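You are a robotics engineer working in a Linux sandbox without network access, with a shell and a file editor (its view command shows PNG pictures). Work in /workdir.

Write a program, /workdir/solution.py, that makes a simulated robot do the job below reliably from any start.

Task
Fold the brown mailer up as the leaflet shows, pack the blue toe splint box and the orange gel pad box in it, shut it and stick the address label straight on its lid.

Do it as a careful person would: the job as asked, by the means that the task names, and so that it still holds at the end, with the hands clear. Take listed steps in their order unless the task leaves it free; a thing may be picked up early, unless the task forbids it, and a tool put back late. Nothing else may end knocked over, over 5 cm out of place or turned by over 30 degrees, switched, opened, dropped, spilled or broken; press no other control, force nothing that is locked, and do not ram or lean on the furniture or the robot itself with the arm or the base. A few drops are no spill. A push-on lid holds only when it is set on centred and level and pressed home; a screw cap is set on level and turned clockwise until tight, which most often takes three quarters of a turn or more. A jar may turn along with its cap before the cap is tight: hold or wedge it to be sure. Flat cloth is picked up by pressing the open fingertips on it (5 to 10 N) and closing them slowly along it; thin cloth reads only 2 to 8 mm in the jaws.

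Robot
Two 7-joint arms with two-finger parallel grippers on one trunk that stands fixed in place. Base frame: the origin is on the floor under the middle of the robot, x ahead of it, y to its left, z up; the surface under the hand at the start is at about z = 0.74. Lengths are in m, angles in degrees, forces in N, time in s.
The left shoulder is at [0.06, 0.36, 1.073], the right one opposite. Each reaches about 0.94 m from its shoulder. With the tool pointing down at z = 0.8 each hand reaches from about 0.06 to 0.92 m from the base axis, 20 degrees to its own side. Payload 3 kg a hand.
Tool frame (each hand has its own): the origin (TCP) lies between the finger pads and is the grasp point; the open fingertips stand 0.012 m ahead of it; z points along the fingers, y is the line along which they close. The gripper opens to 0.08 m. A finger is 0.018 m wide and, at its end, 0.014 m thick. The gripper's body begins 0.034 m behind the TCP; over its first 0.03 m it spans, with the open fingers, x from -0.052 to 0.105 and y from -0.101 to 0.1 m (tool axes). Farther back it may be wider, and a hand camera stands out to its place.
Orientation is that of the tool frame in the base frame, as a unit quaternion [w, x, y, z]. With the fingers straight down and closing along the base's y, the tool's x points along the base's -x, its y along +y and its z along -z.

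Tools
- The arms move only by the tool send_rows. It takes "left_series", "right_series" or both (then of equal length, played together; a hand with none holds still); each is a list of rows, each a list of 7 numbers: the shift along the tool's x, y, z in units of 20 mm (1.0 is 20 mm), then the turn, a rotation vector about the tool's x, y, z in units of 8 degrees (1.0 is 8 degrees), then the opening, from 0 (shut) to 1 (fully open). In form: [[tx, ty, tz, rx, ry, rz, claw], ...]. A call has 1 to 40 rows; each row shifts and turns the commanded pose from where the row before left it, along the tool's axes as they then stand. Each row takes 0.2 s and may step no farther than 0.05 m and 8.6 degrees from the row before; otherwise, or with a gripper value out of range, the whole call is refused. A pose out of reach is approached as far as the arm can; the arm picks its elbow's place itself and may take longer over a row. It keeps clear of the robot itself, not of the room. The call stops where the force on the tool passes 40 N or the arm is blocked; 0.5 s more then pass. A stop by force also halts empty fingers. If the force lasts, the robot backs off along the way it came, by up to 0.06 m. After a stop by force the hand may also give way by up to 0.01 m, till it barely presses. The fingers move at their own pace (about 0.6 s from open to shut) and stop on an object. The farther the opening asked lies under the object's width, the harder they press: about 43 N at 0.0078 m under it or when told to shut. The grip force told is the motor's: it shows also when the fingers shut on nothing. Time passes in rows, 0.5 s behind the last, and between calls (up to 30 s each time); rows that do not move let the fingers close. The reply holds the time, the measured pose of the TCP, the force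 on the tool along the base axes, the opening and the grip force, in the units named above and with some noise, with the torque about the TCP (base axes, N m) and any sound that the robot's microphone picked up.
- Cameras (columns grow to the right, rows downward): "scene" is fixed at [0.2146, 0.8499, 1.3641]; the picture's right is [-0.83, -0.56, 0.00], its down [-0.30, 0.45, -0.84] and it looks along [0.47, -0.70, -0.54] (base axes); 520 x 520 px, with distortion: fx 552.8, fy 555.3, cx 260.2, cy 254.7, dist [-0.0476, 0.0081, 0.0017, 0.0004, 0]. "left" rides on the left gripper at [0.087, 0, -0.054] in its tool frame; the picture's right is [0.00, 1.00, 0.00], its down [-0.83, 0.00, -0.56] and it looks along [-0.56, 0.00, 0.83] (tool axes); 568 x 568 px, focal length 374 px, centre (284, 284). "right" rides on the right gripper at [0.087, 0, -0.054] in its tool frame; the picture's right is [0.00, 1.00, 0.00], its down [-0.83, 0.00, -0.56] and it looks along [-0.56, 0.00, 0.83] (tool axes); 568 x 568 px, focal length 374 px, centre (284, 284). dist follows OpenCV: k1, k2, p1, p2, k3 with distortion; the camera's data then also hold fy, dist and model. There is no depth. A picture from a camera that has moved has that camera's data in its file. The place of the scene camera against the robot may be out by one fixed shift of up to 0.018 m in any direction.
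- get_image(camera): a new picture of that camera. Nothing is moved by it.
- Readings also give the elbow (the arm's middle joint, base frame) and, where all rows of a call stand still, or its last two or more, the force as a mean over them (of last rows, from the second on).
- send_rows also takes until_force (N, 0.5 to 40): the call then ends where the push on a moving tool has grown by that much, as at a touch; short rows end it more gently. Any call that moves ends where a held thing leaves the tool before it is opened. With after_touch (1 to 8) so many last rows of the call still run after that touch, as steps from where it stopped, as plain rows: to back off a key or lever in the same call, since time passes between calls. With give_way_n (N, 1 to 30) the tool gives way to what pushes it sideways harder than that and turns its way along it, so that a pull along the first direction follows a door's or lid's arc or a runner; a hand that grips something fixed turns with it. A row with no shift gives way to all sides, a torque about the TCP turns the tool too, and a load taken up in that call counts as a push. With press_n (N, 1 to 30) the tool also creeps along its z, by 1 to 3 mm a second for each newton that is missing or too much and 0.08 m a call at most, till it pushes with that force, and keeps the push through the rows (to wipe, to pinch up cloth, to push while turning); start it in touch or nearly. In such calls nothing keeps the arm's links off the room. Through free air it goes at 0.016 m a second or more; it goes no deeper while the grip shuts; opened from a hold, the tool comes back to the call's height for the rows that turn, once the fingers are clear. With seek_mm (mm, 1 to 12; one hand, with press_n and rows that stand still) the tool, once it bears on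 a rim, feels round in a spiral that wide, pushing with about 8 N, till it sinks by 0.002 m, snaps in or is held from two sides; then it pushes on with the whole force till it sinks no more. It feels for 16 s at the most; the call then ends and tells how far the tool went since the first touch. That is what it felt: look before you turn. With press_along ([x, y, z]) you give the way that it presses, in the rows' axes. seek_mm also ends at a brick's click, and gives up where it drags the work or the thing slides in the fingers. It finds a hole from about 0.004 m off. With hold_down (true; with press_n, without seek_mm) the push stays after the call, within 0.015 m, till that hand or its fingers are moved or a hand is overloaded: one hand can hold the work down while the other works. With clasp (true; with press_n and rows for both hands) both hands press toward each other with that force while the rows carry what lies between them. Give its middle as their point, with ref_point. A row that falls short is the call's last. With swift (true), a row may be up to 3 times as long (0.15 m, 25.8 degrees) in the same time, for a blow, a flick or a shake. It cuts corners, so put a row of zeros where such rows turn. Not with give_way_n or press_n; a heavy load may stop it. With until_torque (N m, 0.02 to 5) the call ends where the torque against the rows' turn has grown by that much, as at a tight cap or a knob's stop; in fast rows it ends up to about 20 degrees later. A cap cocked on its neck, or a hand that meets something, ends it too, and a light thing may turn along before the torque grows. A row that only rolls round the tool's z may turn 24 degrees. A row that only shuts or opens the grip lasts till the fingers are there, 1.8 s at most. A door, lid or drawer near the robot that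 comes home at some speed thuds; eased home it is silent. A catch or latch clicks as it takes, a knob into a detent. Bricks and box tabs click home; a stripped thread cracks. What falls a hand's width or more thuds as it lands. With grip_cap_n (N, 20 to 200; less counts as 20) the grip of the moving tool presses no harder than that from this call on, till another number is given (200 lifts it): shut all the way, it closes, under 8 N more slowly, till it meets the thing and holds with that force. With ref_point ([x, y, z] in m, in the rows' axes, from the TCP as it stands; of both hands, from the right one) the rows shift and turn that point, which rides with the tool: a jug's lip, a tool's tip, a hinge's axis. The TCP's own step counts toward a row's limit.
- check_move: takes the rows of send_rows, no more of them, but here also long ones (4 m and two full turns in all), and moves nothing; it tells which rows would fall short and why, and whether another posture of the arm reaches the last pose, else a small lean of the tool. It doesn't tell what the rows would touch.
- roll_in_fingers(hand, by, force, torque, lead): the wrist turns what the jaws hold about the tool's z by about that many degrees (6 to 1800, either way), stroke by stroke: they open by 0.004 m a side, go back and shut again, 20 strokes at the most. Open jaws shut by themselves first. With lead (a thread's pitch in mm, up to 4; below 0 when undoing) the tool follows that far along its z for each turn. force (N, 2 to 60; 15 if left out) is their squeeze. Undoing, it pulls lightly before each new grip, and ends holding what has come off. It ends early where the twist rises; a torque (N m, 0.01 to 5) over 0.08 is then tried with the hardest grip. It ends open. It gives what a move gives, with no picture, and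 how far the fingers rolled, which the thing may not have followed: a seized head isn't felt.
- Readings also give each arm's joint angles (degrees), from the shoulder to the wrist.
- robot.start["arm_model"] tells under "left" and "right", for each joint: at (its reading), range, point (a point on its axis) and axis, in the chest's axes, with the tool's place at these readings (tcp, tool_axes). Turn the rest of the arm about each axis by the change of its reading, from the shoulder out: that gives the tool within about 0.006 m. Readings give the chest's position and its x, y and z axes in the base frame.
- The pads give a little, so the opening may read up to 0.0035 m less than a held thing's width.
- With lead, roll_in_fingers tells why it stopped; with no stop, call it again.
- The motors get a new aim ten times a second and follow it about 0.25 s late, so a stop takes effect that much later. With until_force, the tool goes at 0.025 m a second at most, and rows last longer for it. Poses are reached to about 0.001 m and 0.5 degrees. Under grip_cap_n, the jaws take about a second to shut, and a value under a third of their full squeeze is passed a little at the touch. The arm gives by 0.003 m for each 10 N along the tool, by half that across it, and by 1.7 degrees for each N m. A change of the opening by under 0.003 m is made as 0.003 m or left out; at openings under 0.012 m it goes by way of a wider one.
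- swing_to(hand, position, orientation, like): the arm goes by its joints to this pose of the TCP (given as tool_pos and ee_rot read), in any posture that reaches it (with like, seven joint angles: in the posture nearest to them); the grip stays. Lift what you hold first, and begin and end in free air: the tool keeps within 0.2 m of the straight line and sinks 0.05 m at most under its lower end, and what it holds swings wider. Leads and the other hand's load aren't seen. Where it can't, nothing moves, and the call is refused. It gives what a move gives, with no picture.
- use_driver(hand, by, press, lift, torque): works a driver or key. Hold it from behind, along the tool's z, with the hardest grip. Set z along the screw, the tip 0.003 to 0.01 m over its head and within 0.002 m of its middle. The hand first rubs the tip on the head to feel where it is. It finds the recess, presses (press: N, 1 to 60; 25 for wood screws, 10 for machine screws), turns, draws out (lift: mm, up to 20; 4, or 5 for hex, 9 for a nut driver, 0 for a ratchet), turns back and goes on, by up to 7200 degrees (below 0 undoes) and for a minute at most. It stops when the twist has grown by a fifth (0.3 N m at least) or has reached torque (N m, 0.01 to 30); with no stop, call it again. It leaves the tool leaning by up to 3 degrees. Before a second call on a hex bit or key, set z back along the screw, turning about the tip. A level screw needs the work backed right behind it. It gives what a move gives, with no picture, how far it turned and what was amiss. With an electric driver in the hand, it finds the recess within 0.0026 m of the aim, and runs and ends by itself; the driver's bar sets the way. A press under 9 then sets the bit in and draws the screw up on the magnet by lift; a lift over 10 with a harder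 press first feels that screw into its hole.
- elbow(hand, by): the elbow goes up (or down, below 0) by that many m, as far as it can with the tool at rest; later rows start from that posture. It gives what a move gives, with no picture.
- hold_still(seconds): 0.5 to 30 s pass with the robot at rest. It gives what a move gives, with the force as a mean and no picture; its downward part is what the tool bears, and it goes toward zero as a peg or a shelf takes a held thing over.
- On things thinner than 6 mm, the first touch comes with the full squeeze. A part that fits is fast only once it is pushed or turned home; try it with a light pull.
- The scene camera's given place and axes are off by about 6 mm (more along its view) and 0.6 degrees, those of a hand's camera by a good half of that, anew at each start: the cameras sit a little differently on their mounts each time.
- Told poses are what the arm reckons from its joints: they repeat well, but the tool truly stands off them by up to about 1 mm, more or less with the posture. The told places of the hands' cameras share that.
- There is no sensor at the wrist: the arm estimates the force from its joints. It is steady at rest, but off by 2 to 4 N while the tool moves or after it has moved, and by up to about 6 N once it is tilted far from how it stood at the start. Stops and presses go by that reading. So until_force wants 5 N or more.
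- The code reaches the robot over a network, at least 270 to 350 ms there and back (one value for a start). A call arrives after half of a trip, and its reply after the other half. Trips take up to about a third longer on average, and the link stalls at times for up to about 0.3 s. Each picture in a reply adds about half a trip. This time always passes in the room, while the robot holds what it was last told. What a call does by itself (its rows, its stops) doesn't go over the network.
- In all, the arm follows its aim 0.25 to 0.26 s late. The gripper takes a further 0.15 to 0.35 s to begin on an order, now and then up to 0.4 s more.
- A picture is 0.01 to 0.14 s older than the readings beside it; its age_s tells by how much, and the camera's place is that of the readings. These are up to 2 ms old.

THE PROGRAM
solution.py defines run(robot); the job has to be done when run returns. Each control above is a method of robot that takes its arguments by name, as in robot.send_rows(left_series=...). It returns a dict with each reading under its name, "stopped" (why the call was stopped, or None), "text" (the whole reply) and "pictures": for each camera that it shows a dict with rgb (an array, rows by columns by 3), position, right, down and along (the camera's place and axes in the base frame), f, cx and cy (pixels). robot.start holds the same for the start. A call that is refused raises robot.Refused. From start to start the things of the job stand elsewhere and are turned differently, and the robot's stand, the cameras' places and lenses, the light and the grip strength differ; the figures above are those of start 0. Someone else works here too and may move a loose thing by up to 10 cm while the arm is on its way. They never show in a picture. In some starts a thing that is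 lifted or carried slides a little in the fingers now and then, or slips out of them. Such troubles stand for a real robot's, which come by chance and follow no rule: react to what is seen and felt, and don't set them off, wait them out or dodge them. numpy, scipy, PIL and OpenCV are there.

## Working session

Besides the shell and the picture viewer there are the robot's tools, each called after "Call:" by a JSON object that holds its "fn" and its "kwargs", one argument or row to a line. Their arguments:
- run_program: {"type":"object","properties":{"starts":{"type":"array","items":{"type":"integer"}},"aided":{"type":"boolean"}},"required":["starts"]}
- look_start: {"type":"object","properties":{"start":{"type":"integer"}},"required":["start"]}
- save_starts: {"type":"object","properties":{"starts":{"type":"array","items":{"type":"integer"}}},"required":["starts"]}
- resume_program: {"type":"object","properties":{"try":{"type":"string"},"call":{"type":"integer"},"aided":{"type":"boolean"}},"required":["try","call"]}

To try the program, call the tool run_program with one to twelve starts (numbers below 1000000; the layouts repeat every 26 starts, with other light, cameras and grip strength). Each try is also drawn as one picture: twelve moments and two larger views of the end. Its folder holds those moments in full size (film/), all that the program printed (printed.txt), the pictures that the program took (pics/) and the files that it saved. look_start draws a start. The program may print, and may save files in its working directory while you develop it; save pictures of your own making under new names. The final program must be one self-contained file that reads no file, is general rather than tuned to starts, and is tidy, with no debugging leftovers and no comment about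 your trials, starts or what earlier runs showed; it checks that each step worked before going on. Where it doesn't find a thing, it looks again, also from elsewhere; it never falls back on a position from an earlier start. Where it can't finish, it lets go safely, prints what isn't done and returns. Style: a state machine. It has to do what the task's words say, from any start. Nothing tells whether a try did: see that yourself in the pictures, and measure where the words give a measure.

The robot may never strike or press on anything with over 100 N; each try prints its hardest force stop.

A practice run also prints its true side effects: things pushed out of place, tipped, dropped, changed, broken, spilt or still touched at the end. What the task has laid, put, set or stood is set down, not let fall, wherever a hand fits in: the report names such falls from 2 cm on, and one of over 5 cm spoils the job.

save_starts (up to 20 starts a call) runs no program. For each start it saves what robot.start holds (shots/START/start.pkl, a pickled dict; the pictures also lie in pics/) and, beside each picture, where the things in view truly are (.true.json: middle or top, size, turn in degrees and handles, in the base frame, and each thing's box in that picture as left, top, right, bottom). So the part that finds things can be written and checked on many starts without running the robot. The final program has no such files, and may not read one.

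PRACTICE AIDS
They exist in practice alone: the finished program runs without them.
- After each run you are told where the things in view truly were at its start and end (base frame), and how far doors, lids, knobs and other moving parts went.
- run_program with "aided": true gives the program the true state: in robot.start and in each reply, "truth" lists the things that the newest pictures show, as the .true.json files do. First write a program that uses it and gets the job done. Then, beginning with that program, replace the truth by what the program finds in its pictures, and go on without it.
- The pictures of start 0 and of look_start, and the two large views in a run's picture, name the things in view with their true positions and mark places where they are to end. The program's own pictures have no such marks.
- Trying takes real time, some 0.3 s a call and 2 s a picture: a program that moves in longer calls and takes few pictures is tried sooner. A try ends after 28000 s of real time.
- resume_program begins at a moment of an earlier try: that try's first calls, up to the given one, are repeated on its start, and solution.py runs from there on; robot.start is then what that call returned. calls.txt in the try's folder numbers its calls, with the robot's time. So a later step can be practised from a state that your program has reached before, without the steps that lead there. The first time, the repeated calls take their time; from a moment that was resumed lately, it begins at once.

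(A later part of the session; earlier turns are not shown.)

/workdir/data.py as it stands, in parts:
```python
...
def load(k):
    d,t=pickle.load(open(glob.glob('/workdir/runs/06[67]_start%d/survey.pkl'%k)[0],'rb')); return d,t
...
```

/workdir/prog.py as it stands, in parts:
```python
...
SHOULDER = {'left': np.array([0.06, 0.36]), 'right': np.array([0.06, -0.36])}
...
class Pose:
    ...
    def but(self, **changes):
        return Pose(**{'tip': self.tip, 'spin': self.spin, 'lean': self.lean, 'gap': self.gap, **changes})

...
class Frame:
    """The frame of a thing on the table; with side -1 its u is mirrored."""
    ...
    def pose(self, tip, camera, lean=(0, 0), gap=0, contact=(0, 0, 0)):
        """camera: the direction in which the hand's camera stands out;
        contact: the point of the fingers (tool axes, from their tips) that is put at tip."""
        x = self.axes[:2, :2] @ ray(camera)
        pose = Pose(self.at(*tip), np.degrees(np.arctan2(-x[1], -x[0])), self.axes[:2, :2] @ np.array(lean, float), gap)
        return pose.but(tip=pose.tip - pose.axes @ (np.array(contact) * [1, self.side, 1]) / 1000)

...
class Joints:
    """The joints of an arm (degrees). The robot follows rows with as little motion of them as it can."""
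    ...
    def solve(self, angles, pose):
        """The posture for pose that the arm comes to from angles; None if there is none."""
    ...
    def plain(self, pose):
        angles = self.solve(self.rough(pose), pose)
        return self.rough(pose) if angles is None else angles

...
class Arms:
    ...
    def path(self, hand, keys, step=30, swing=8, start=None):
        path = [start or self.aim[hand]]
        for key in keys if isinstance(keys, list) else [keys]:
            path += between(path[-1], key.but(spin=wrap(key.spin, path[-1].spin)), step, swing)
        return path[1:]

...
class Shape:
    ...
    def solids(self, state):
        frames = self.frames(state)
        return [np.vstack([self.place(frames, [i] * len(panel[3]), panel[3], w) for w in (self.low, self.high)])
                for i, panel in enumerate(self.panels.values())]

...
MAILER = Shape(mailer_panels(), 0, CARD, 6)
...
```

```bash
cd /workdir && ls shots | head -60 | tr '\n' ' '; echo; ls shots/0 shots/0/pics; python3 - <<'E'
import json,glob,numpy as np
for k in range(26):
    T={}
    for f in glob.glob('shots/%d/pics/*.true.json'%k)+glob.glob('shots/%d/*.true.json'%k):
        d=json.load(open(f))
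        d=d if isinstance(d,list) else d.get('things',d)
        for t in d:
            T[t['name']]=t
    if k==0: print(json.dumps(list(T.values()))[:1500])
    s=''
    for n,t in T.items():
        if 'box' in n:
            p=t.get('middle') or t.get('top')
            s+=' %s (%.0f,%.0f) r=%.0f'%(n[:8],p[0]*1e3,p[1]*1e3,np.hypot(p[0]-.06,p[1]-.36)*1e3)
    print(k,s)
E
cat dev.py | head -150
```

```text
0 1 10 11 12 2 3 4 5 6 7 8 9 
shots/0:
pics
start.pkl

shots/0/pics:
000_left.json
000_left.png
000_left.true.json
000_right.json
000_right.png
000_right.true.json
000_scene.json
000_scene.png
000_scene.true.json
[{"name": "brown mailer", "centre": [0.694, 0.113, 0.741], "size": [0.186, 0.113, 0.003], "yaw": 80.0, "tilt": 0, "foot_top_z": [0.74, 0.743], "box": [41, 305, 193, 386]}, {"name": "blue toe splint box", "centre": [0.656, 0.538, 0.749], "size": [0.105, 0.048, 0.018], "yaw": -137.0, "tilt": 0, "foot_top_z": [0.74, 0.758], "box": [407, 293, 486, 366]}, {"name": "brown mailer inside", "top": [0.69, 0.114, 0.743], "size": [0.142, 0.086], "yaw": 80.0}, {"name": "orange gel pad box", "centre": [0.532, 0.385, 0.748], "size": [0.085, 0.05, 0.017], "yaw": 79.0, "tilt": 0, "foot_top_z": [0.74, 0.757], "box": [290, 214, 379, 274]}, {"name": "address label", "centre": [0.759, -0.125, 0.815], "size": [0.06, 0.08, 0.0], "yaw": -103.0, "tilt": 0, "foot_top_z": [0.815, 0.816]}, {"name": "label feeder", "centre": [0.801, -0.135, 0.777], "size": [0.12, 0.118, 0.075], "yaw": -103.0, "tilt": 0, "foot_top_z": [0.74, 0.815], "box": [0, 383, 22, 462]}, {"name": "brown mailer left inner wall", "centre": [0.661, -0.075, 0.741], "handles": [[0.657, -0.097, 0.741]], "moves": "turns", "axis": [-0.98, 0.18, 0.0], "pivot": [0.666, -0.045, 0.741], "now": 0.0, "shut_open": [90.0, 0.0]},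 {"name": "brown mailer left wall top", "centre": [0.666, -0.042, 0.741], "moves": "turns", "axis": [-0.98, 0.18, 0.0], "pivot": [0.667, -0.038, 0.741], "now": 0.0, "shut_open": [90.0, 0.0], "box": [0, 337, 9, 363]}, {"name": "brown mailer left outer wall", "centre": [0.672, -0.009, 0.741], "moves": "turns", "axis": [-0.98, 0
"""development harness: logs, snapshots and resumes for prog.py"""
import numpy as np, cv2, pickle, glob, os, time, traceback, builtins
import prog as P
np.set_printoptions(precision=1,suppress=True,linewidth=200)
def log(*a,f='log.txt'):
    with open(f,'a') as o: builtins.print(*a,file=o)
def trace(*a): log(*a,f='trace.txt')
def both(*a): log(*a); trace('##',*a)
NAMES={'front wall':'front','back wall':'back','lid':'lid','tuck flap':'tuck'}
for s,n in ((1,'right'),(-1,'left')):
    for a,b in (('front ear','front ear'),('back ear','back ear'),('lid wing','wing'),('outer wall','outer'),('wall top','top'),('inner wall','inner')): NAMES[n+' '+a]=(b,s)
def short(k): return k if isinstance(k,str) else ('R' if k[1]>0 else 'L')+''.join(w[:3] if i else w[0] if ' ' in k[0] else w for i,w in enumerate(k[0].split()))
FINE=[1.5]
GOOD={'blue':'blue toe splint box','orange':'orange gel pad box'}
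class Proxy:
    def __init__(s,robot):
        s.r=robot; s.start=robot.start; s.Refused=robot.Refused; s.truth={}; s.age={}; s.t=robot.start.get('time',0); s.shown={}; s.take(robot.start); s.job=None; s.n=0
    def take(s,r):
        s.t=r.get('time',s.t)
        for t in r.get('truth') or []: s.truth[t['name']]=t; s.age[t['name']]=s.t
    def angles(s): return {k:s.truth['brown mailer '+n]['now'] for n,k in NAMES.items() if 'brown mailer '+n in s.truth}
    def pose(s):
        m=s.truth.get('brown mailer'); return m and (m['centre'][0]*1000,m['centre'][1]*1000,m['yaw'],m['tilt'])
    def call(s,name,**kw):
        r=getattr(s.r,name)(**kw); s.take(r); s.n+=1
        if name not in('get_image','check_move'):
            with open('moves.pkl','ab') as o: pickle.dump((name,kw,{k:v for k,v in r.items() if k not in('pictures','truth')}),o)
        if name in('send_rows','hold_still','swing_to','elbow'):
            o='%6.1f %s'%(s.t,'wait' if name=='hold_still' else '')
            fr=s.job and s.job.mailer and P.frame_of(s.job.mailer)
            for h in P.HANDS:
                if h+'_series' in kw or kw.get('hand')==h or name=='hold_still' and np.linalg.norm(r[h+'_force'])>4:
                    w,x,y,z=r[h+'_ee_rot']; tip=np.array(r[h+'_tool_pos'])+0.012*P.Rotation.from_quat([x,y,z,w]).as_matrix()[:,2]; F=np.array(r[h+'_force'])
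                    if fr: tip=fr.of(tip); F=F@fr.axes
                    else: tip=tip*1000
                    o+=' %s%d (%.0f %.0f %.0f) F(%.0f %.0f %.0f) g%.1f'%(h[0].upper(),len(kw.get(h+'_series',())),*tip,*F,r[h+'_opening']*1000)
                    J=np.array(r[h+'_joint angles'])
                    if np.abs(J-s.shown.get(h,0)).max()>12: o+=' J'+','.join('%.0f'%x for x in J); s.shown[h]=J
            a=s.angles()
            for k,v in a.items():
                if abs(v-s.shown.get(k,0))>=FINE[0]: o+=(' %s=%.0f' if FINE[0]>1 else ' %s=%.1f')%(short(k),v); s.shown[k]=v
            p=s.pose()
            if p and p!=s.shown.get('p'): o+=' M(%.0f %.0f %.0f t%.0f)'%p; s.shown['p']=p
            trace(o)
            for l in r['text'].split('\n'):
                if not l.startswith(('left_','right_','chest','time','stopped: None','stops so','left joints','right joints')) and l.strip(): both('  %.0f TEXT'%s.t,l[:220])
        if r.get('stopped') and 'limit' in r['stopped']: [s.r.get_image(camera=c) for c in ('scene','left','right')]
        if name=='check_move': trace('check',r['text'][:150])
        return r
    def __getattr__(s,name):
        if name.startswith('__'): raise AttributeError(name)
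        return lambda **kw: s.call(name,**kw)
def install(R):
    os.makedirs('views',exist_ok=True); os.makedirs('snap',exist_ok=True); count=[0]; init=P.View.__init__
    def view(self,eyes,hand,picture,solids):
        init(self,eyes,hand,picture,solids); count[0]+=1; self.id=count[0]
        pickle.dump((hand,{**picture,'rgb':cv2.imencode('.png',picture['rgb'])[1]},solids,dict(eyes.mount),dict(eyes.white),dict(R.truth),{k:R.t-v for k,v in R.age.items()}),open('views/%03d.pkl'%self.id,'wb'))
    P.View.__init__=view
    shares=[]; fit=P.fit
    def fit2(*a,**k):
        r=fit(*a,**k); shares.append(r[1]); return r
    P.fit=fit2
    def err(s,t,m=360): return 'NONE' if not s else '(%.0f %.0f %.1f)'%(s['x'],s['y'],s['yaw']) if not t else 'e(%.1f %.1f %.1f)'%(s['x']-t['centre'][0]*1000,s['y']-t['centre'][1]*1000,P.wrap(s['yaw']-t['yaw'],0,m))
    def ids(views): return ','.join(v.hand[0]+str(v.id) for v in views)
    def wrapfn(name,show):
        f=getattr(P,name)
        def g(views,*a):
            del shares[:]; t0=time.process_time(); r=f(views,*a)
            with open('looks.pkl','ab') as o: pickle.dump((name,[v.id for v in views],a,r),o)
            both('  %.0f %s %s q%s %.1fs'%(R.t,name[:5] if name[0]=='t' else name[5:],ids(views),'/'.join('%.2f'%q for q in shares[-3:]),time.process_time()-t0),show(r,*a)); return r
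        setattr(P,name,g)
    def mailer(r,state,fresh):
        if not r: return 'NONE'
        a=R.angles(); old=lambda k:'?' if R.t-R.age['brown mailer '+[n for n in NAMES if NAMES[n]==k][0]]>4 else ''
        return '(%.0f %.0f %.1f) '%(r['x'],r['y'],P.wrap(r['yaw']))+(err(r,R.truth['brown mailer']) if R.truth else '')+''.join(' %s %.0f/%s'%(short(k),r[k],'%.0f%s'%(a[k],old(k)) if k in a else '-') for k in r if k in fresh or k in a and abs(a[k]-r[k])>8 and not old(k))
    wrapfn('track_mailer',mailer)
    wrapfn('find_good',lambda r,n,*a:n+' '+err(r,R.truth.get(GOOD[n]),180))
    wrapfn('find_label',lambda r,*a:err(r,R.truth.get('address label')))
    wrapfn('label_over_lid',lambda r,f,*a:'NONE' if not r else 'dev(%.1f %.1f %.1f) droop %.0f '%(*f.of(P.frame_of(r).centre)[:2],r['yaw']-f.yaw,r['droop'])+err(r,R.truth.get('address label')))
    wrapfn('find_feeder',lambda r,*a:err(r,None))
    press=P.Arms.press
    def press2(self,*a):
        press(self,*a)
    P.Arms.press=press2
    P.print=lambda *a: (both('%.0f PRINT'%R.t,*a),builtins.print(*a))
def snapshot(job,name):
    a=job.arms; r=a.robot; a.robot=None; a.reply={k:v for k,v in a.reply.items() if k not in('pictures',)}
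    pickle.dump((job,r.t,r.truth,r.age),open('snap/%s.pkl'%name,'wb')); a.robot=r
class Stop(BaseException): pass
def run(robot,resume=None,until=None,setup=None,tries=None,fine=1.5):
    FINE[0]=fine
    R=Proxy(robot); install(R); t0=time.time()
    if tries: P.TRIES=tries
    if resume:
        job,t,truth,age=min((pickle.load(open(f,'rb')) for r in resume[0].split(',') for n in resume[1].split(',') for f in glob.glob('/workdir/runs/%s*/snap/%s.pkl'%(r,n))),key=lambda s:abs(s[1]-R.t)); job.arms.robot=R; R.truth={**truth,**R.truth}; R.age={**age,**R.age}
        both('resumed',t,R.t); job.__dict__.setdefault('folding',{})
    else: job=P.Job(R)
    R.job=job; step=P.Job.step
    def step2(self):
        name=self.state.name+(str(self.tries) if self.tries else ''); snapshot(self,name)
        both('== %s t%.1f real %.0f'%(name,R.t,time.time()-t0),'edge %.3f left %.3f lane %.2f'%(self.table.edge,self.table.left,self.table.lane) if name=='CLEAR' else '')
        if self.state.name in('PACK_ORANGE','SHUT'): both(*[(n,R.truth[g]['centre'],R.truth[g]['yaw'],R.truth[g].get('tilt')) for n,g in GOOD.items() if g in R.truth])
        if self.state.name==until: raise Stop
        step(self)
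    P.Job.step=step2
    try:
        if isinstance(setup,str): exec(open('/workdir/tmp/%s.py'%setup).read(),{'job':job,'R':R,'P':P,'np':np,'both':both,'Stop':Stop})
        elif setup: setup(job,R)
        job.run()
    except Stop: pass
    except Exception: both(traceback.format_exc()[-900:])
    both('END t%.1f real %.0f'%(R.t,time.time()-t0),' '.join('%s=%.0f'%(short(k),v) for k,v in R.angles().items()))Traceback (most recent call last):
  File "<stdin>", line 14, in <module>
TypeError: 'NoneType' object is not subscriptable
```

```bash
cd /workdir && python3 - <<'E'
import json,glob,numpy as np
for k in range(13):
    T={}
    for f in glob.glob('shots/%d/pics/*.true.json'%k):
        for t in json.load(open(f)): T[t['name']]=t
    s=''
    for n,t in T.items():
        if n.endswith(' box'):
            p=t['centre']
            s+=' %s (%.0f,%.0f,%.0f) r=%.0f'%(n[:4],p[0]*1e3,p[1]*1e3,t['yaw'],np.hypot(p[0]-.06,p[1]-.36)*1e3)
    print(k,s)
E
cat mock.py | head -120; ls runs | tail -15; python3 - <<'E'
import json,glob
L=sorted(glob.glob('/workdir/runs/093_start5013/pics/*.json'))
for f in L[:30]:
    d=json.load(open(f)); print(f[-16:],[round(x,3) for x in d['position']])
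E
```

```text
"""runs prog.Job offline on a perfect robot, with the expected states in place of vision, and checks clearances"""
import sys, numpy as np, pickle, time, prog as P, geom as G
sys.path.insert(0,'/workdir/tmp')
from k4 import detail
from data import load,true_pose
class Refused(Exception): pass
P.Job.buckle=lambda self,poses:self.arms.move('left',poses[:4],12)
class Robot:
    Refused=Refused
    def __init__(s,k,check=True):
        s.start=pickle.load(open('/workdir/shots/0/start.pkl','rb')); s.p={};s.R={};s.g={};s.t=0;s.check=check; s.q={h:G.ARM[h].q0.copy() for h in P.HANDS}; s.job=None; s.worst={}; s.seq=[]; s.sw=[]; s.calls=0
        for h in P.HANDS:
            w,x,y,z=s.start[h+'_ee_rot']; s.p[h]=np.array(s.start[h+'_tool_pos']); s.R[h]=P.Rotation.from_quat([x,y,z,w]).as_matrix(); s.g[h]=1
    def reply(s):
        r={'stopped':None,'heard':'click','text':'every row is in reach','time':s.t}
        for h in P.HANDS:
            r[h+'_joint angles']=np.degrees(s.q[h]); q=P.Rotation.from_matrix(s.R[h]).as_quat(); r[h+'_ee_rot']=[q[3],*q[:3]]; r[h+'_tool_pos']=s.p[h].copy(); st=s.job.state.name
            tip=(s.p[h]+0.012*s.R[h][:,2])[2]; r[h+'_force']=[0,0,max(0,(0.743-tip)*3000) if h in s.job.arms.bearing and st not in('LABEL','DAB') else 12*(tip<0.805 and st in('LABEL','DAB'))]
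            r[h+'_opening']=max(s.g[h]*.08,.047 if h=='left' and st in('CLEAR','PACK_BLUE','PACK_ORANGE') else .009 if st=='SHUT' and abs(s.R[h][2,2])<.8 else .003)
        return r
    def note(s,key,v,info):
        key=(s.job.state.name,key)
        if v<s.worst.get(key,(1e9,))[0]: s.worst[key]=(round(float(v)),info,round(s.t))
    def send_rows(s,left_series=None,right_series=None,**kw):
        S={'left':left_series,'right':right_series}; n=len(left_series or right_series); s.calls+=1; assert 0<n<=40
        for i in range(n):
            for h,rows in S.items():
                if rows:
                    r=np.array(rows[i]); assert np.linalg.norm(r[:3])*.02<=.05 and np.linalg.norm(r[3:6])*8<=8.6,(s.job.state,r)
                    s.p[h]=s.p[h]+s.R[h]@r[:3]*.02; s.R[h]=s.R[h]@P.turn(r[3:6]*8); s.g[h]=r[6]
                    if s.check:
                        s.q[h],e=G.ARM[h].track(s.p[h],s.R[h],s.q[h])
                        if e>3: s.note('reach '+h,-e,np.round(s.p[h],2))
                        m=np.degrees(np.minimum(s.q[h]-G.ARM[h].lim[:,0],G.ARM[h].lim[:,1]-s.q[h]))
                        if m.min()<8: s.note('limit '+h,m.min(),s.js(h))
            s.t+=.2; s.seq.append((s.job.state.name,s.calls,{h:(s.p[h].copy(),s.R[h].copy(),s.g[h]) for h in P.HANDS}))
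            if s.check and (i%2 or i==n-1): s.clear(S)
        s.t+=.9; return s.reply()
    def clear(s,S,tag=''):
        po={h:(s.p[h],s.R[h],s.g[h]) for h in P.HANDS}
        d=G.arm_arm(s.q,po)
        if d<55: s.note(tag+'AA',d,detail(s.q,s.g)[0][1]+' L'+s.js('left')+' R'+s.js('right'))
        if np.linalg.norm(s.p['left']-s.p['right'])<.3:
            d,a,b=G.hand_hand(po['left'],po['right'])
            if d<15: s.note(tag+'HH',d,a+'/'+b)
        if s.job.table:
            for h in P.HANDS:
                if S.get(h) and s.p[h][2]<1.0:
                    X,N=G.hand_world(po[h]); X=X[::3]; N=N[::3]
                    if tag and (X[:,2].min()-.74)*1000<90: s.note(tag+h+' low',(X[:,2].min()-.74)*1000,N[X[:,2].argmin()])
                    for name,st in s.job.table.things.items():
                        size=P.GOODS.get(name,P.FEEDER_SIZE)
                        if name!='feeder' and (s.job.taken_at or s.job.state.name in('SHUT','LABEL','DAB') or s.job.state.name[:4] in('PACK','CLEA')): continue
                        d=np.maximum(P.clearance(st,size,X),(X[:,2]-.74)*1000-size[2])
                        if d.min()<(30 if tag else 12): s.note(tag+h+' '+name,d.min(),N[d.argmin()])
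                    if s.job.mailer.get('back') and not s.sliding():
                        pts=np.vstack([np.linspace(a,b,8) for sol,nm in zip(P.MAILER.solids(s.job.mailer),P.MAILER.panels) if nm in('lid','tuck') or nm[0]=='wing' for a,b in zip(sol,np.roll(sol,1,0))])
                        d,nm,_=G.hand_vs_points(po[h],pts)
                        if d<(30 if tag else 8) and (tag or not(h=='left' and s.job.state.name in('BACK_WALL','SHUT','LABEL','DAB'))): s.note(tag+h+' lid',d,nm)
    def sliding(s):
        f=sys._getframe()
        while f:
            if f.f_code.co_name=='slide': return True
            f=f.f_back
    def js(s,h): return ','.join('%.0f'%x for x in np.degrees(s.q[h]))
    def swing_to(s,hand,position,orientation,like):
        p=np.array(position); R=P.Rotation.from_quat(np.roll(orientation,-1)).as_matrix(); s.t+=3.5; q0=s.q[hand]
        q,e=G.ARM[hand].near(p,R,np.radians(like)); s.sw.append('%s%s%.0f'%(s.job.state.name[:2],hand[0],like[2]))
        if e>3: s.note('swing reach '+hand,-e,np.round(p,2))
        for k in np.linspace(0,1,12)[1:-1]:
            s.q[hand]=q0+(q-q0)*k; s.p[hand],s.R[hand]=G.ARM[hand].fk(s.q[hand])[:2]
            if s.check: s.clear({hand:1},'sw ')
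        s.q[hand],s.p[hand],s.R[hand]=q,p,R; return s.reply()
    def hold_still(s,seconds): s.t+=seconds+.4; return s.reply()
    def check_move(s,**k): return s.reply()
def go(k,check=True,lane=None):
    d,t=load(k); c,yaw=true_pose(t); R=Robot(k,check); J=P.Job(R); R.job=J; st=lambda n:{'x':t[n]['centre'][0]*1000,'y':t[n]['centre'][1]*1000,'yaw':t[n]['yaw']}
    L=st('address label'); pics=[0]
    def views(self,hands=P.HANDS): pics[0]+=len(hands); R.t+=.5*len(hands); return [None]*len(hands)
    P.Eyes.views=views; P.track_mailer=lambda v,s,f:{**s,**f}; P.lies_at=lambda *a:True; P.find_good=lambda v,n,*a:dict(J.table.things[n]); P.find_feeder=lambda *a:J.table.things['feeder']; P.find_label=lambda *a:L; P.label_over_lid=lambda v,f,*a:P.state_of(f)
    J.mailer={'x':c[0]*1000,'y':c[1]*1000,'yaw':yaw}; T=J.table=P.Table(.45 if k in(3,4,8,10) else .4,LEFT[k])
    T.things={'blue':st('blue toe splint box'),'orange':st('orange gel pad box'),'feeder':P.state_of(P.Frame(P.frame_of(L).at(0,48),L['yaw']))}; T.choose_lane(); T.lane=lane or T.lane; J.state=P.State.CLEAR
    J.arms.travel(200,**{h:P.overhead(np.array([.68,c[1]+.15*s]),200,spin=-150*s) for h,s in P.OUTWARD.items()}); R.worst={}
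    plan=P.Table.plan_drag; legs=[]
    def plan2(m,g):
        t0=time.time(); r=plan(T,m,g); fr=P.glide(P.frame_of(m),r[0],20,6,50); rim=P.MAILER.footprint(m); rim=P.frame_of(m).of(rim)
        cl=min(P.clearance(s,z,f.centre+rim@f.axes.T/1000).min() for f in fr for s,z in T.others())
        legs.append('%s%d>(%.0f %.0f)%+.0f c%.0f r%.0f %.1fs'%(r[1][0],r[2],(r[0].centre[0]-T.edge)*1000,(r[0].centre[1]-T.lane)*1000,r[0].yaw-m['yaw'],cl,T.drag_risk(fr,rim)[0],time.time()-t0)); return r
    T.plan_drag=plan2; before=dict(T.things); J.run()
    print(k,'lane %.2f t %.0f pics %d'%(T.lane,R.t,pics[0]),{n:'%.0f,%.0f'%(s['x']-before[n]['x'],s['y']-before[n]['y']) for n,s in T.things.items() if s!=before[n]},' | '.join(legs))
    print('    ',*R.sw)
    for key,v in R.worst.items(): print('    ',*key,*v)
try: LEFT=pickle.load(open('tmp/left.pkl','rb'))
except Exception:
    import v8; LEFT={}
    for k in range(13):
        V,t,E=v8.views(k); e=.45 if k in(3,4,8,10) else .4; LEFT[k]=P.table_edge([V[8]],1,np.arange(.5,.95,.002),np.arange(e+.03,e+.6,.004))
    pickle.dump(LEFT,open('tmp/left.pkl','wb'))
if __name__=='__main__':
    for k in sys.argv[2:]: go(int(k.split(':')[0]),sys.argv[1]=='1',float((k+':0').split(':')[1]))
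091_start24
092_start13
092_start14
093_start1001
093_start10028
093_start11031
093_start2004
093_start25
093_start3007
093_start4010
093_start5013
093_start6016
093_start7019
093_start8022
093_start9025
cs/000_left.json [0.505, 0.363, 1.079]
s/000_right.json [0.49, -0.117, 1.119]
s/000_scene.json [0.172, 0.211, 2.068]
cs/002_left.json [0.364, 0.351, 1.075]
s/003_right.json [0.364, -0.199, 1.075]
cs/006_left.json [0.558, 0.255, 1.075]
s/007_right.json [0.556, -0.075, 1.075]
cs/010_left.json [0.619, 0.356, 1.075]
s/011_right.json [0.619, -0.097, 1.076]
cs/013_left.json [0.755, 0.324, 1.005]
s/014_right.json [0.756, -0.064, 1.006]
cs/017_left.json [0.547, 0.47, 0.924]
cs/019_left.json [0.691, 0.35, 0.925]
cs/023_left.json [0.691, 0.348, 0.849]
cs/033_left.json [0.619, 0.435, 1.075]
s/034_right.json [0.62, -0.178, 1.076]
cs/036_left.json [0.547, 0.469, 0.925]
cs/039_left.json [0.69, 0.347, 0.924]
cs/048_left.json [0.619, 0.435, 1.075]
s/049_right.json [0.62, -0.178, 1.076]
cs/051_left.json [0.547, 0.468, 0.925]
cs/057_left.json [0.505, 0.406, 1.075]
cs/061_left.json [0.506, 0.406, 1.075]
cs/070_left.json [0.508, 0.412, 1.075]
cs/086_left.json [0.509, 0.412, 1.075]
s/087_right.json [0.509, -0.201, 1.076]
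s/092_right.json [0.509, -0.201, 1.076]
cs/107_left.json [0.509, 0.412, 1.076]
s/108_right.json [0.51, -0.201, 1.076]
s/113_right.json [0.479, -0.206, 1.076]Traceback (most recent call last):
  File "<stdin>", line 5, in <module>
TypeError: string indices must be integers, not 'str'
```

```bash
cd /workdir && python3 - <<'E'
import sys; sys.path.insert(0,'tmp')
import numpy as np
from data import load
for k in range(13):
    d,t=load(k); s=''
    for n in ('blue toe splint box','orange gel pad box'):
        p=t[n]['centre']
        s+=' %s (%.0f,%.0f,%.0f) r=%.0f'%(n[:4],p[0]*1e3,p[1]*1e3,t[n]['yaw'],np.hypot(p[0]-.06,p[1]-.36)*1e3)
    print(k,s)
E
ls tmp | tr '\n' ' '; sed -n 1,80p geom.py
```

```text
0  blue (656,538,-137) r=622 oran (532,385,79) r=473
1  blue (581,517,-83) r=544 oran (679,519,-63) r=639
2  blue (509,435,-101) r=455 oran (677,452,94) r=624
3  blue (705,279,32) r=650 oran (504,389,-125) r=445
4  blue (551,206,-96) r=515 oran (777,248,157) r=726
5  blue (542,380,-178) r=482 oran (688,383,-164) r=628
6  blue (546,271,-33) r=494 oran (773,339,51) r=713
7  blue (618,373,10) r=558 oran (491,326,107) r=432
8  blue (563,429,107) r=508 oran (801,289,56) r=744
9  blue (604,457,46) r=553 oran (804,395,15) r=745
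10  blue (550,437,19) r=496 oran (754,361,-117) r=694
11  blue (658,560,75) r=631 oran (675,332,-163) r=616
12  blue (496,373,87) r=436 oran (709,339,144) r=649
a.png all_left.png all_right.png all_scene.png b.png c.png c1.py c2.py c3.py c5.py cal.pkl cu.pkl dr.py e1.py ed.py ends.py f1.py g1.py g2.py g3.py g5.py g6.py k1.py k2.py k3.py k4.py k5.py k6.py k7.py l1.py lb.py lb2.py left.pkl m1.py m1.txt m_0:0.18.txt m_0:0.24.txt m_1.txt m_10.txt m_2.txt m_3.txt m_4.txt m_5.txt m_6.txt m_7.txt m_8.txt m_9.txt ops_start9_ok.py p1.py prog_083.py prog_085.py prog_090.py prog_091.py prog_093.py s1.py s2.py seq_0_0.18.pkl seq_10_0.0.pkl seq_9_0.0.pkl src_before t1.py uv.py vv.py x1.py x10.py x11.py x2.py x3.py """offline geometry: hand, arm and mailer models (mm for the hand and mailer)"""
import numpy as np, cv2, pickle
from functools import lru_cache
from scipy.spatial.transform import Rotation as Rot
from lib import rot, unit, frame, Mailer
I3=np.eye(3)
@lru_cache(None)
def hand_boxes(gap):
    B=[]
    def box(n,x,y,z,R=I3):
        lo=np.array([x[0],y[0],z[0]],float); hi=np.array([x[1],y[1],z[1]],float); B.append((n,(lo+hi)/2,abs(hi-lo)/2,R))
    for s,n in ((1,'+'),(-1,'-')):
        g=gap/2
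        box('pad'+n,(-9,9),(s*g,s*(g+14.5)),(-7,12))
        box('fing'+n,(-10,10),(s*(g+2),s*(g+20)),(-16,-7))
        box('fing'+n,(-10.5,10.5),(s*(g+2),s*(g+26)),(-35,-16))
    box('body',(-21,21),(-102,102),(-104,-34)); box('body',(-26,26),(-60,60),(-104,-40)); box('body',(-32,32),(-32,32),(-112,-80))
    box('block',(-54,-28),(-19,19),(-83,-44))
    B.append(('cam',np.array([95.,0,-66]),np.array([15.,18,13]),rot([0,1,0],-34)))
    B.append(('stalk',np.array([56.,0,-83]),np.array([32.,6,6]),rot([0,1,0],-24)))
    for a in (0,45): B.append(('wrist',np.array([0.,0,-185]),np.array([38.,38,75]),rot([0,0,1],a)))
    box('bump',(-30,30),(0,90),(-152,-112)); box('cable',(-8,8),(-106,0),(-125,-104))
    return B
@lru_cache(None)
def hand_points(gap):
    P=[];N=[]
    for n,c,h,R in hand_boxes(gap):
        st=4 if n[:3] in('pad','fin') else 9
        g=[np.linspace(-x,x,max(2,int(2*x/st)+1)) for x in h]
        X=np.stack(np.meshgrid(*g),-1).reshape(-1,3); X=X[(np.abs(X)>h-1e-6).any(1)]
        P.append(X@R.T+c); N+=[n]*len(X)
    return np.vstack(P),np.array(N)
def hand_sdf(X,gap):
    D=[]
    for n,c,h,R in hand_boxes(gap):
        q=np.abs((X-c)@R)-h; D.append(np.linalg.norm(np.maximum(q,0),axis=1)+np.minimum(q.max(1),0))
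    return np.array(D)
def G(g): return int(round(g*80))
def hand_vs_points(pose,X):
    p,R,g=pose; D=hand_sdf((X-p)@R*1000,G(g)); i=np.unravel_index(D.argmin(),D.shape)
    return D[i],hand_boxes(G(g))[i[0]][0],i[1]
def hand_world(pose):
    p,R,g=pose; P,N=hand_points(G(g)); return p+P@R.T/1000,N
def hand_hand(a,b):
    X,N=hand_world(b); d,n,i=hand_vs_points(a,X); return d,n,N[i]
def hand_table(pose,edge):
    X,N=hand_world(pose); q=np.stack([edge-X[:,0],X[:,2]-0.74],1)*1000
    d=np.linalg.norm(np.maximum(q,0),axis=1)+np.minimum(q.max(1),0); return d.min(),N[d.argmin()]
# ---- mailer: name: parent, hinge point (flat uv), outward direction, polygon (flat uv)
def mirror(P): return [(-u,v) for u,v in P]
def rect(u0,u1,v0,v1): return [(u0,v0),(u1,v0),(u1,v1),(u0,v1)]
PAN={'base':(None,None,None,rect(-93.2,93.2,-56.5,56.5)),
 'fW':('base',(0,-56.5),(0,-1),rect(-90,90,-116.5,-56.5)),'bW':('base',(0,56.5),(0,1),rect(-90,90,56.5,117.9)),
 'lid':('bW',(0,117.9),(0,1),rect(-82,82,117.9,227)),
 'tuck':('lid',(0,227),(0,1),[(-77.5,227),(77.5,227),(77.5,263),(72,276),(60,281),(-60,281),(-72,276),(-77.5,263)])}
EAR=[(0,2.5),(47,2.5),(51,6),(51,43),(26,57.5),(0,58)]
for s,n in ((1,'R'),(-1,'L')):
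    m=lambda P:[(s*u,v) for u,v in P]
    PAN[n+'fE']=('fW',(s*89.9,0),(s,0),m([(89.9+a,-56.5-b) for a,b in EAR]))
    PAN[n+'bE']=('bW',(s*89.9,0),(s,0),m([(89.9+a,56.5+b) for a,b in EAR]))
    PAN[n+'lidwing']=('lid',(s*82,0),(s,0),m([(82+a,117.9+b) for a,b in [(0,2),(10,4),(22,11),(33,22),(44,37),(50,48),(51,84),(0,104)]]))
    PAN[n+'outW']=('base',(s*93.2,0),(s,0),m(rect(93.2,154.3,-57.5,57.5)))
    PAN[n+'Wtop']=(n+'outW',(s*154.3,0),(s,0),m(rect(154.3,161.1,-54,54)))
    PAN[n+'inW']=(n+'Wtop',(s*161.1,0),(s,0),m([(161.1,-54),(220,-51),(220,-40),(222.5,-39),(222.5,-21),(220,-20),(220,20),(222.5,21),(222.5,39),(220,40),(220,51),(161.1,54)]))
def panel_frames(A):
    T={'base':(I3,np.zeros(3))}
    for n,(par,h,o,P) in PAN.items():
        if par is None: continue
        R=rot([o[1],-o[0],0],A.get(n,0)); h=np.array([*h,1.5]); Rp,tp=T[par]; T[n]=(Rp@R,tp+Rp@(h-R@h))
    return T
def flat2box(A,n,u,v,w=1.5):
    R,t=panel_frames(A)[n]; return R@np.array([u,v,w])+t
@lru_cache(None)
def panel_pts(n):
    P=np.array(PAN[n][3],float); o=[]
    for a,b in zip(P,np.roll(P,-1,0)): o+=list(np.linspace(a,b,int(np.linalg.norm(b-a)/2)+2))
    lo,hi=P.min(0),P.max(0)
    o+=[(u,v) for u in np.arange(lo[0],hi[0],5) for v in np.arange(lo[1],hi[1],5) if cv2.pointPolygonTest(P.astype(np.float32),(float(u),float(v)),False)>0]
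    return np.c_[np.array(o),np.full(len(o),1.5)]
def hand_mailer(pose,M,A,lim=6):
```

Call:
{"fn": "save_starts", "kwargs": {
  "starts": [13,14,15,16,17,18,19,20,21,22,23,24,25]
}}

```text
shots/13: start.pkl, pics/000_scene.true.json, pics/000_right.true.json, pics/000_left.true.json
shots/14: start.pkl, pics/000_scene.true.json, pics/000_right.true.json, pics/000_left.true.json
shots/15: start.pkl, pics/000_scene.true.json, pics/000_right.true.json, pics/000_left.true.json
shots/16: start.pkl, pics/000_scene.true.json, pics/000_right.true.json, pics/000_left.true.json
shots/17: start.pkl, pics/000_scene.true.json, pics/000_right.true.json, pics/000_left.true.json
shots/18: start.pkl, pics/000_scene.true.json, pics/000_right.true.json, pics/000_left.true.json
shots/19: start.pkl, pics/000_scene.true.json, pics/000_right.true.json, pics/000_left.true.json
shots/20: start.pkl, pics/000_scene.true.json, pics/000_right.true.json, pics/000_left.true.json
shots/21: start.pkl, pics/000_scene.true.json, pics/000_right.true.json, pics/000_left.true.json
shots/22: start.pkl, pics/000_scene.true.json, pics/000_right.true.json, pics/000_left.true.json
shots/23: start.pkl, pics/000_scene.true.json, pics/000_right.true.json, pics/000_left.true.json
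shots/24: start.pkl, pics/000_scene.true.json, pics/000_right.true.json, pics/000_left.true.json
shots/25: start.pkl, pics/000_scene.true.json, pics/000_right.true.json, pics/000_left.true.json
```

```bash
cd /workdir && python3 - <<'E'
import sys,json,glob
import numpy as np
for k in range(13,26):
    T={}
    for f in glob.glob('shots/%d/pics/*.true.json'%k):
        d=json.load(open(f))
        if isinstance(d,dict): d=[v for v in d.values() if isinstance(v,list)][0]
        for t in d: T[t['name']]=t
    s=''
    for n in ('blue toe splint box','orange gel pad box'):
        if n not in T: continue
        p=T[n]['centre']
        s+=' %s (%.0f,%.0f,%.0f) r=%.0f'%(n[:4],p[0]*1e3,p[1]*1e3,T[n]['yaw'],np.hypot(p[0]-.06,p[1]-.36)*1e3)
    print(k,s)
E
sed -n 80,200p geom.py; sed -n 1,45p runs/093_start5013/calls.txt
```

```text
13  blue (528,401,87) r=470 oran (533,207,-133) r=497
14  blue (514,421,146) r=458 oran (680,488,-155) r=633
15  blue (657,440,31) r=602 oran (745,303,-149) r=687
16  blue (656,367,-115) r=596 oran (847,303,87) r=789
17  blue (596,433,87) r=541 oran (727,370,132) r=667
18  blue (525,372,16) r=465 oran (485,219,-16) r=448
19  blue (586,368,-64) r=526 oran (573,247,-170) r=525
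20  blue (545,347,-179) r=485 oran (728,365,76) r=668
21  blue (625,429,152) r=569 oran (778,336,172) r=718
22  blue (761,371,-3) r=701 oran (634,514,160) r=594
23  blue (651,370,89) r=591 oran (710,248,145) r=660
24  blue (471,337,-108) r=412 oran (755,283,-23) r=699
25  blue (555,468,45) r=507 oran (671,433,169) r=615
def hand_mailer(pose,M,A,lim=6):
    out=[]
    for n,(R,t) in panel_frames(A).items():
        X=M.c+(panel_pts(n)@R.T+t)@M.R.T/1000
        D=hand_sdf((X-pose[0])@pose[1]*1000,G(pose[2])).min(1)-1.45; seen={}
        for (bn,*_),d in zip(hand_boxes(G(pose[2])),D):
            bn=bn.rstrip('+-') if pose[2]<0.05 else bn
            if d<lim: seen[bn]=min(d,seen.get(bn,99))
        out+=['%s/%s%+.0f'%(bn,n,d) for bn,d in seen.items()]
    return out
# ---- arms
AM=pickle.load(open('/workdir/shots/0/start.pkl','rb'))['arm_model']; CH=np.array([0,0,1.073])
class Arm:
    def __init__(s,h):
        m=AM[h]; s.q0=np.radians(m['at']); s.lim=np.radians(m['range']); s.pt=np.array(m['point'])+CH; s.ax=np.array([unit(a) for a in m['axis']])
        s.tcp=np.array(m['tcp'])+CH; s.R=Rot.from_matrix(np.array(m['tool_axes']).T).as_matrix()
    def fk(s,q):
        R=I3; t=np.zeros(3); P=[];A=[]
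        Q=Rot.from_rotvec(s.ax*(q-s.q0)[:,None]).as_matrix()
        for i in range(7):
            P.append(R@s.pt[i]+t); A.append(R@s.ax[i]); t=t+R@(s.pt[i]-Q[i]@s.pt[i]); R=R@Q[i]
        return R@s.tcp+t,R@s.R,np.array(P),np.array(A)
    def ik(s,p,R,q,it=40):
        q=q.copy(); mid=s.lim.mean(1); half=(s.lim[:,1]-s.lim[:,0])/2
        for k in range(it):
            x,Q,P,A=s.fk(q); e=np.r_[p-x,0.3*Rot.from_matrix(R@Q.T).as_rotvec()]
            if np.linalg.norm(e)<2e-4 and k>1: break
            J=np.vstack([np.cross(A,x-P).T,0.3*A.T]); Jp=J.T@np.linalg.inv(J@J.T+2e-4*np.eye(6))
            z=(q-mid)/half; g=-0.3*z**7; g[2]-=0.03*q[2]
            dq=Jp@e+((np.eye(7)-Jp@J)@g if k<it-10 else 0); dq*=min(1,0.3/np.abs(dq).max()); q=np.clip(q+dq,s.lim[:,0],s.lim[:,1])
        return q,np.linalg.norm(e)*1000
    def track(s,p,R,q):
        """the robot's own way: least joint motion, joints held at their ends"""
        q=q.copy()
        for k in range(25):
            x,Q,P,A=s.fk(q); e=np.r_[p-x,0.3*Rot.from_matrix(R@Q.T).as_rotvec()]
            if np.linalg.norm(e)<2e-4: break
            W=np.ones(7)
            for _ in range(2):
                J=np.vstack([np.cross(A,x-P).T,0.3*A.T])*W; dq=W*(J.T@np.linalg.solve(J@J.T+1e-4*np.eye(6),e)); dq*=min(1,.2/max(1e-9,abs(dq).max()))
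                bad=(q+dq<s.lim[:,0])|(q+dq>s.lim[:,1])
                if not bad.any(): break
                W[bad]=0
            q=np.clip(q+dq,s.lim[:,0],s.lim[:,1])
        return q,np.linalg.norm(e)*1000
    def near(s,p,R,like):
        q=np.clip(like,s.lim[:,0],s.lim[:,1])
        for k in range(12):
            q,e=s.track(p,R,q); x,Q,P,A=s.fk(q); J=np.vstack([np.cross(A,x-P).T,0.3*A.T]); n=np.linalg.svd(J)[2][-1]; q=q+n*(n@(like-q))*.6
        return s.track(p,R,q)
    def caps(s,q):
        x,Q,P,A=s.fk(q); w=P[4]; j7=x-Q[:,2]*0.207; e=P[3]
        return [(P[0],e,0.075),(e,e*.35+w*.65,0.075),(e*.35+w*.65,w,0.06),(w-A[5]*0.03,w+A[5]*0.03,0.06),(w,j7,0.052)]
ARM={h:Arm(h) for h in('left','right')}
def caps_pts(c): return np.vstack([np.c_[np.linspace(a,b,8),np.full(8,r)] for a,b,r in c])
def arm_arm(qs,poses):
    C={h:caps_pts(ARM[h].caps(qs[h])) for h in qs}; a,b=C['left'],C['right']
    d=(np.linalg.norm(a[:,None,:3]-b[None,:,:3],axis=2)-a[:,None,3]-b[None,:,3]).min()*1000
    for h,o in(('left','right'),('right','left')):
        p,R,g=poses[h]; d=min(d,(hand_sdf((C[o][:,:3]-p)@R*1000,G(g)).min(0)-C[o][:,3]*1000).min())
    return d
def arm_table(h,q,edge):
    C=caps_pts(ARM[h].caps(q))[8:]; return (C[:,2]-C[:,3]-0.74).min()*1000
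def draw(M,A,poses,edge=0.4,qs=None,view=(-60,25),size=480,span=0.55,centre=(0,20,70),extra=()):
    az,el=np.radians(view); a=-(M.R@np.array([np.cos(el)*np.cos(az),np.cos(el)*np.sin(az),np.sin(el)])); r=unit(np.cross(a,[0,0,1])); d=np.cross(a,r); c=M.P(*centre)
    F=[]
    def quad(P,col,sub=4):
        P=np.array(P)
        if len(P)==4 and sub>1:
            t=np.linspace(0,1,sub+1); g=lambda i,j:(P[0]*(1-t[i])+P[1]*t[i])*(1-t[j])+(P[3]*(1-t[i])+P[2]*t[i])*t[j]
            for i in range(sub):
                for j in range(sub): F.append((np.array([g(i,j),g(i+1,j),g(i+1,j+1),g(i,j+1)]),col,0))
        else: F.append((P,col,1))
    for n,(R,t) in panel_frames(A).items():
        P=np.array(PAN[n][3]); quad(M.c+(np.c_[P,np.full(len(P),1.5)]@R.T+t)@M.R.T/1000,(90,160,210) if n in('base','lid') or 'out' in n else (70,130,190) if n[-1]=='E' or 'wing' in n else (120,185,225))
    for h,(p,R,g) in poses.items():
        for n,cc,hh,Q in hand_boxes(G(g)):
            for ax in range(3):
                for sg in(-1,1):
                    o=[k for k in range(3) if k!=ax]; X=np.zeros((4,3)); X[:,ax]=sg; X[:,o]=[(-1,-1),(1,-1),(1,1),(-1,1)]
                    quad(p+((X*hh)@Q.T+cc)@R.T/1000,(60,60,60) if n[:3] in('pad','cam','blo','sta') else (230,200,200) if h=='left' else (200,230,200),3 if hh.max()>30 else 1)
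    im=np.full((size,size,3),255,np.uint8); pr=lambda P:np.int32(np.c_[(P-c)@r,(P-c)@d]/span*size+size/2)
    cv2.fillPoly(im,[pr(np.array([[edge,-.6,.74],[edge,.7,.74],[1.1,.7,.74],[1.1,-.6,.74]]))],(225,225,225))
    for P,col,ol in sorted(F,key=lambda f:-(f[0].mean(0)@a)):
        n=np.cross(P[1]-P[0],P[2]-P[0]); k=0.6+0.4*abs(unit(n+1e-12)@unit([.3,.5,.8])); cv2.fillPoly(im,[pr(P)],tuple(float(x*k) for x in col))
        if ol: cv2.polylines(im,[pr(P)],True,(0,0,0),1)
    for h,q in (qs or {}).items():
        for p0,p1,rr in ARM[h].caps(q): u=pr(np.array([p0,p1])); cv2.line(im,tuple(map(int,u[0])),tuple(map(int,u[1])),(255,0,0) if h=='left' else (0,160,0),2)
    return im
class Dry:
    """follows key poses offline and reports clearances"""
    def __init__(s,M,edge):
        s.M=M; s.edge=edge; s.q={h:ARM[h].q0.copy() for h in ARM}; s.pose={h:(*ARM[h].fk(s.q[h])[:2],1) for h in ARM}; s.A={}; s.ims=[]
    def step(s,tag,A=None,pic=None,quiet=False,**poses):
        s.A.update(A or {}); o=[]
        for h,(p,R,g) in poses.items():
            p0,R0,_=s.pose[h]; rv=Rot.from_matrix(R0.T@R).as_rotvec(); n=int(max(np.linalg.norm(p-p0)/0.04,np.linalg.norm(rv)/0.15))+1
            for k in range(1,n+1): s.q[h],e=ARM[h].ik(p0+(p-p0)*k/n,R0@Rot.from_rotvec(rv*k/n).as_matrix(),s.q[h])
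            s.pose[h]=(p,R,g)
            if e>1: o.append('%s UNREACHED %.0f'%(h[0],e))
        d,a,b=hand_hand(s.pose['left'],s.pose['right'])
        if d<25: o.append('HH %s/%s %.0f'%(a,b,d))
        d=arm_arm(s.q,s.pose)
        if d<25: o.append('AA %.0f'%d)
        for h in ARM:
            c=hand_mailer(s.pose[h],s.M,s.A); d,n=hand_table(s.pose[h],s.edge)
            if d<6 and not(n[:3]=='pad' and d>1): c.append('%s/table%+.0f'%(n,d))
            if arm_table(h,s.q[h],s.edge)<10: c.append('ARM LOW')
            if c or h in poses: o.append(h[0].upper()+':'+' '.join(c)+(' J'+','.join('%.0f'%x for x in np.degrees(s.q[h])) if h in poses and not quiet else ''))
        print(tag,' | '.join(o))
        if pic:
            im=draw(s.M,s.A,s.pose,s.edge,s.q,view=pic); cv2.putText(im,str(tag),(3,14),0,0.5,(0,0,255)); s.ims.append(im)
    def save(s,cols=4):
        ims=s.ims+[s.ims[0]*0]*(-len(s.ims)%cols); cv2.imwrite('/workdir/tmp/a.png',np.vstack([np.hstack(ims[i:i+cols]) for i in range(0,len(ims),cols)]))
1 2.3 s send_rows
2 2.7 s get_image
3 3.3 s get_image
4 6.2 s send_rows
5 6.7 s get_image
6 7.2 s get_image
7 17.5 s send_rows
8 17.9 s get_image
9 18.5 s get_image
10 21.3 s send_rows
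11 21.7 s get_image
12 22.4 s get_image
13 28.0 s send_rows
14 28.4 s get_image
15 30.5 s send_rows
16 30.9 s get_image
17 33.0 s send_rows
18 37.1 s send_rows
19 37.4 s get_image
20 38.7 s send_rows
21 40.8 s send_rows
22 42.7 s send_rows
23 44.6 s send_rows
24 47.6 s swing_to
25 49.9 s swing_to
26 50.2 s get_image
27 50.8 s get_image
28 53.7 s send_rows
29 54.1 s get_image
30 56.3 s send_rows
31 56.8 s get_image
32 58.7 s send_rows
33 59.9 s send_rows
34 62.2 s send_rows
35 63.3 s send_rows
36 64.6 s send_rows
37 68.5 s swing_to
38 68.9 s get_image
39 69.5 s get_image
40 72.6 s send_rows
41 72.9 s get_image
42 76.7 s send_rows
43 78.7 s send_rows
44 79.8 s send_rows
45 80.9 s send_rows
```

```bash
cd /workdir && cat > tmp/r1.py <<'E'
import sys; sys.path.insert(0,'/workdir')
import pickle,numpy as np,prog as P, geom as G
st=pickle.load(open('/workdir/shots/0/start.pkl','rb')); J=P.Joints(st,'left'); print(J.range.T)
for lean,cam in ((0,180),(0,90),(25,180),(25,0),(28,180),(28,0)):
    row=[]
    for h in (9,24,60,120,160,200,250,280):
        q=None;best=0
        for r in range(640,950,5):
            p=P.Frame(P.SHOULDER['left'],0).pose((r,0,h),cam,(-lean,0))
            if cam==0: p=p.but(spin=-180)
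            q=J.solve(J.plain(p) if q is None else q,p)
            if q is None: break
            best=r; last=q
        row.append(best)
    print(lean,cam,row,np.round(last))
E
python3 tmp/r1.py; grep -h "headroom" -c prog.py; python3 - <<'E'
import sys; sys.path.insert(0,'/workdir')
import prog as P, numpy as np
for lid,t in((-62,49),(-40,50),(-20,60),(-75,45)):
    m={'x':490,'y':200,'yaw':-90,'back':90,'lid':lid,'tuck':t,('wing',1):86,('wing',-1):86}
    c=np.vstack([s for s,n in zip(P.MAILER.solids(m),P.MAILER.panels) if n in('lid','tuck') or n[0]=='wing']); print(lid,c.min(0).round(3),c.max(0).round(3))
E
```

```text
[[-164.  -99. -164.    6. -164.  -33. -209.]
 [ 164.   99.  164.  174.  164.  179.  119.]]
0 180 [800, 800, 805, 805, 805, 800, 790, 785] [ 0. 56. -0. 37.  0. 86.  0.]
0 90 [800, 800, 805, 805, 805, 800, 790, 785] [  0.  56.  -0.  37.   0.  87. -90.]
25 180 [870, 875, 880, 890, 890, 890, 885, 880] [ 0. 60. -0. 38. -0. 56.  0.]
25 0 [870, 875, 880, 890, 890, 890, 885, 880] [   0.   61.   -0.   38.   -0.   56. -180.]
28 180 [875, 880, 890, 895, 900, 900, 895, 890] [ 0. 62. -0. 37. -0. 53.  0.]
28 0 [875, 880, 885, 895, 895, 895, 895, 890] [   0.   62.   -0.   37.   -0.   53. -180.]
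11
-62 [0.545 0.113 0.802] [0.657 0.287 0.908]
-40 [0.535 0.113 0.802] [0.618 0.287 0.941]
-20 [0.515 0.113 0.802] [0.585 0.287 0.948]
-75 [0.546 0.113 0.801] [0.681 0.287 0.879]
```

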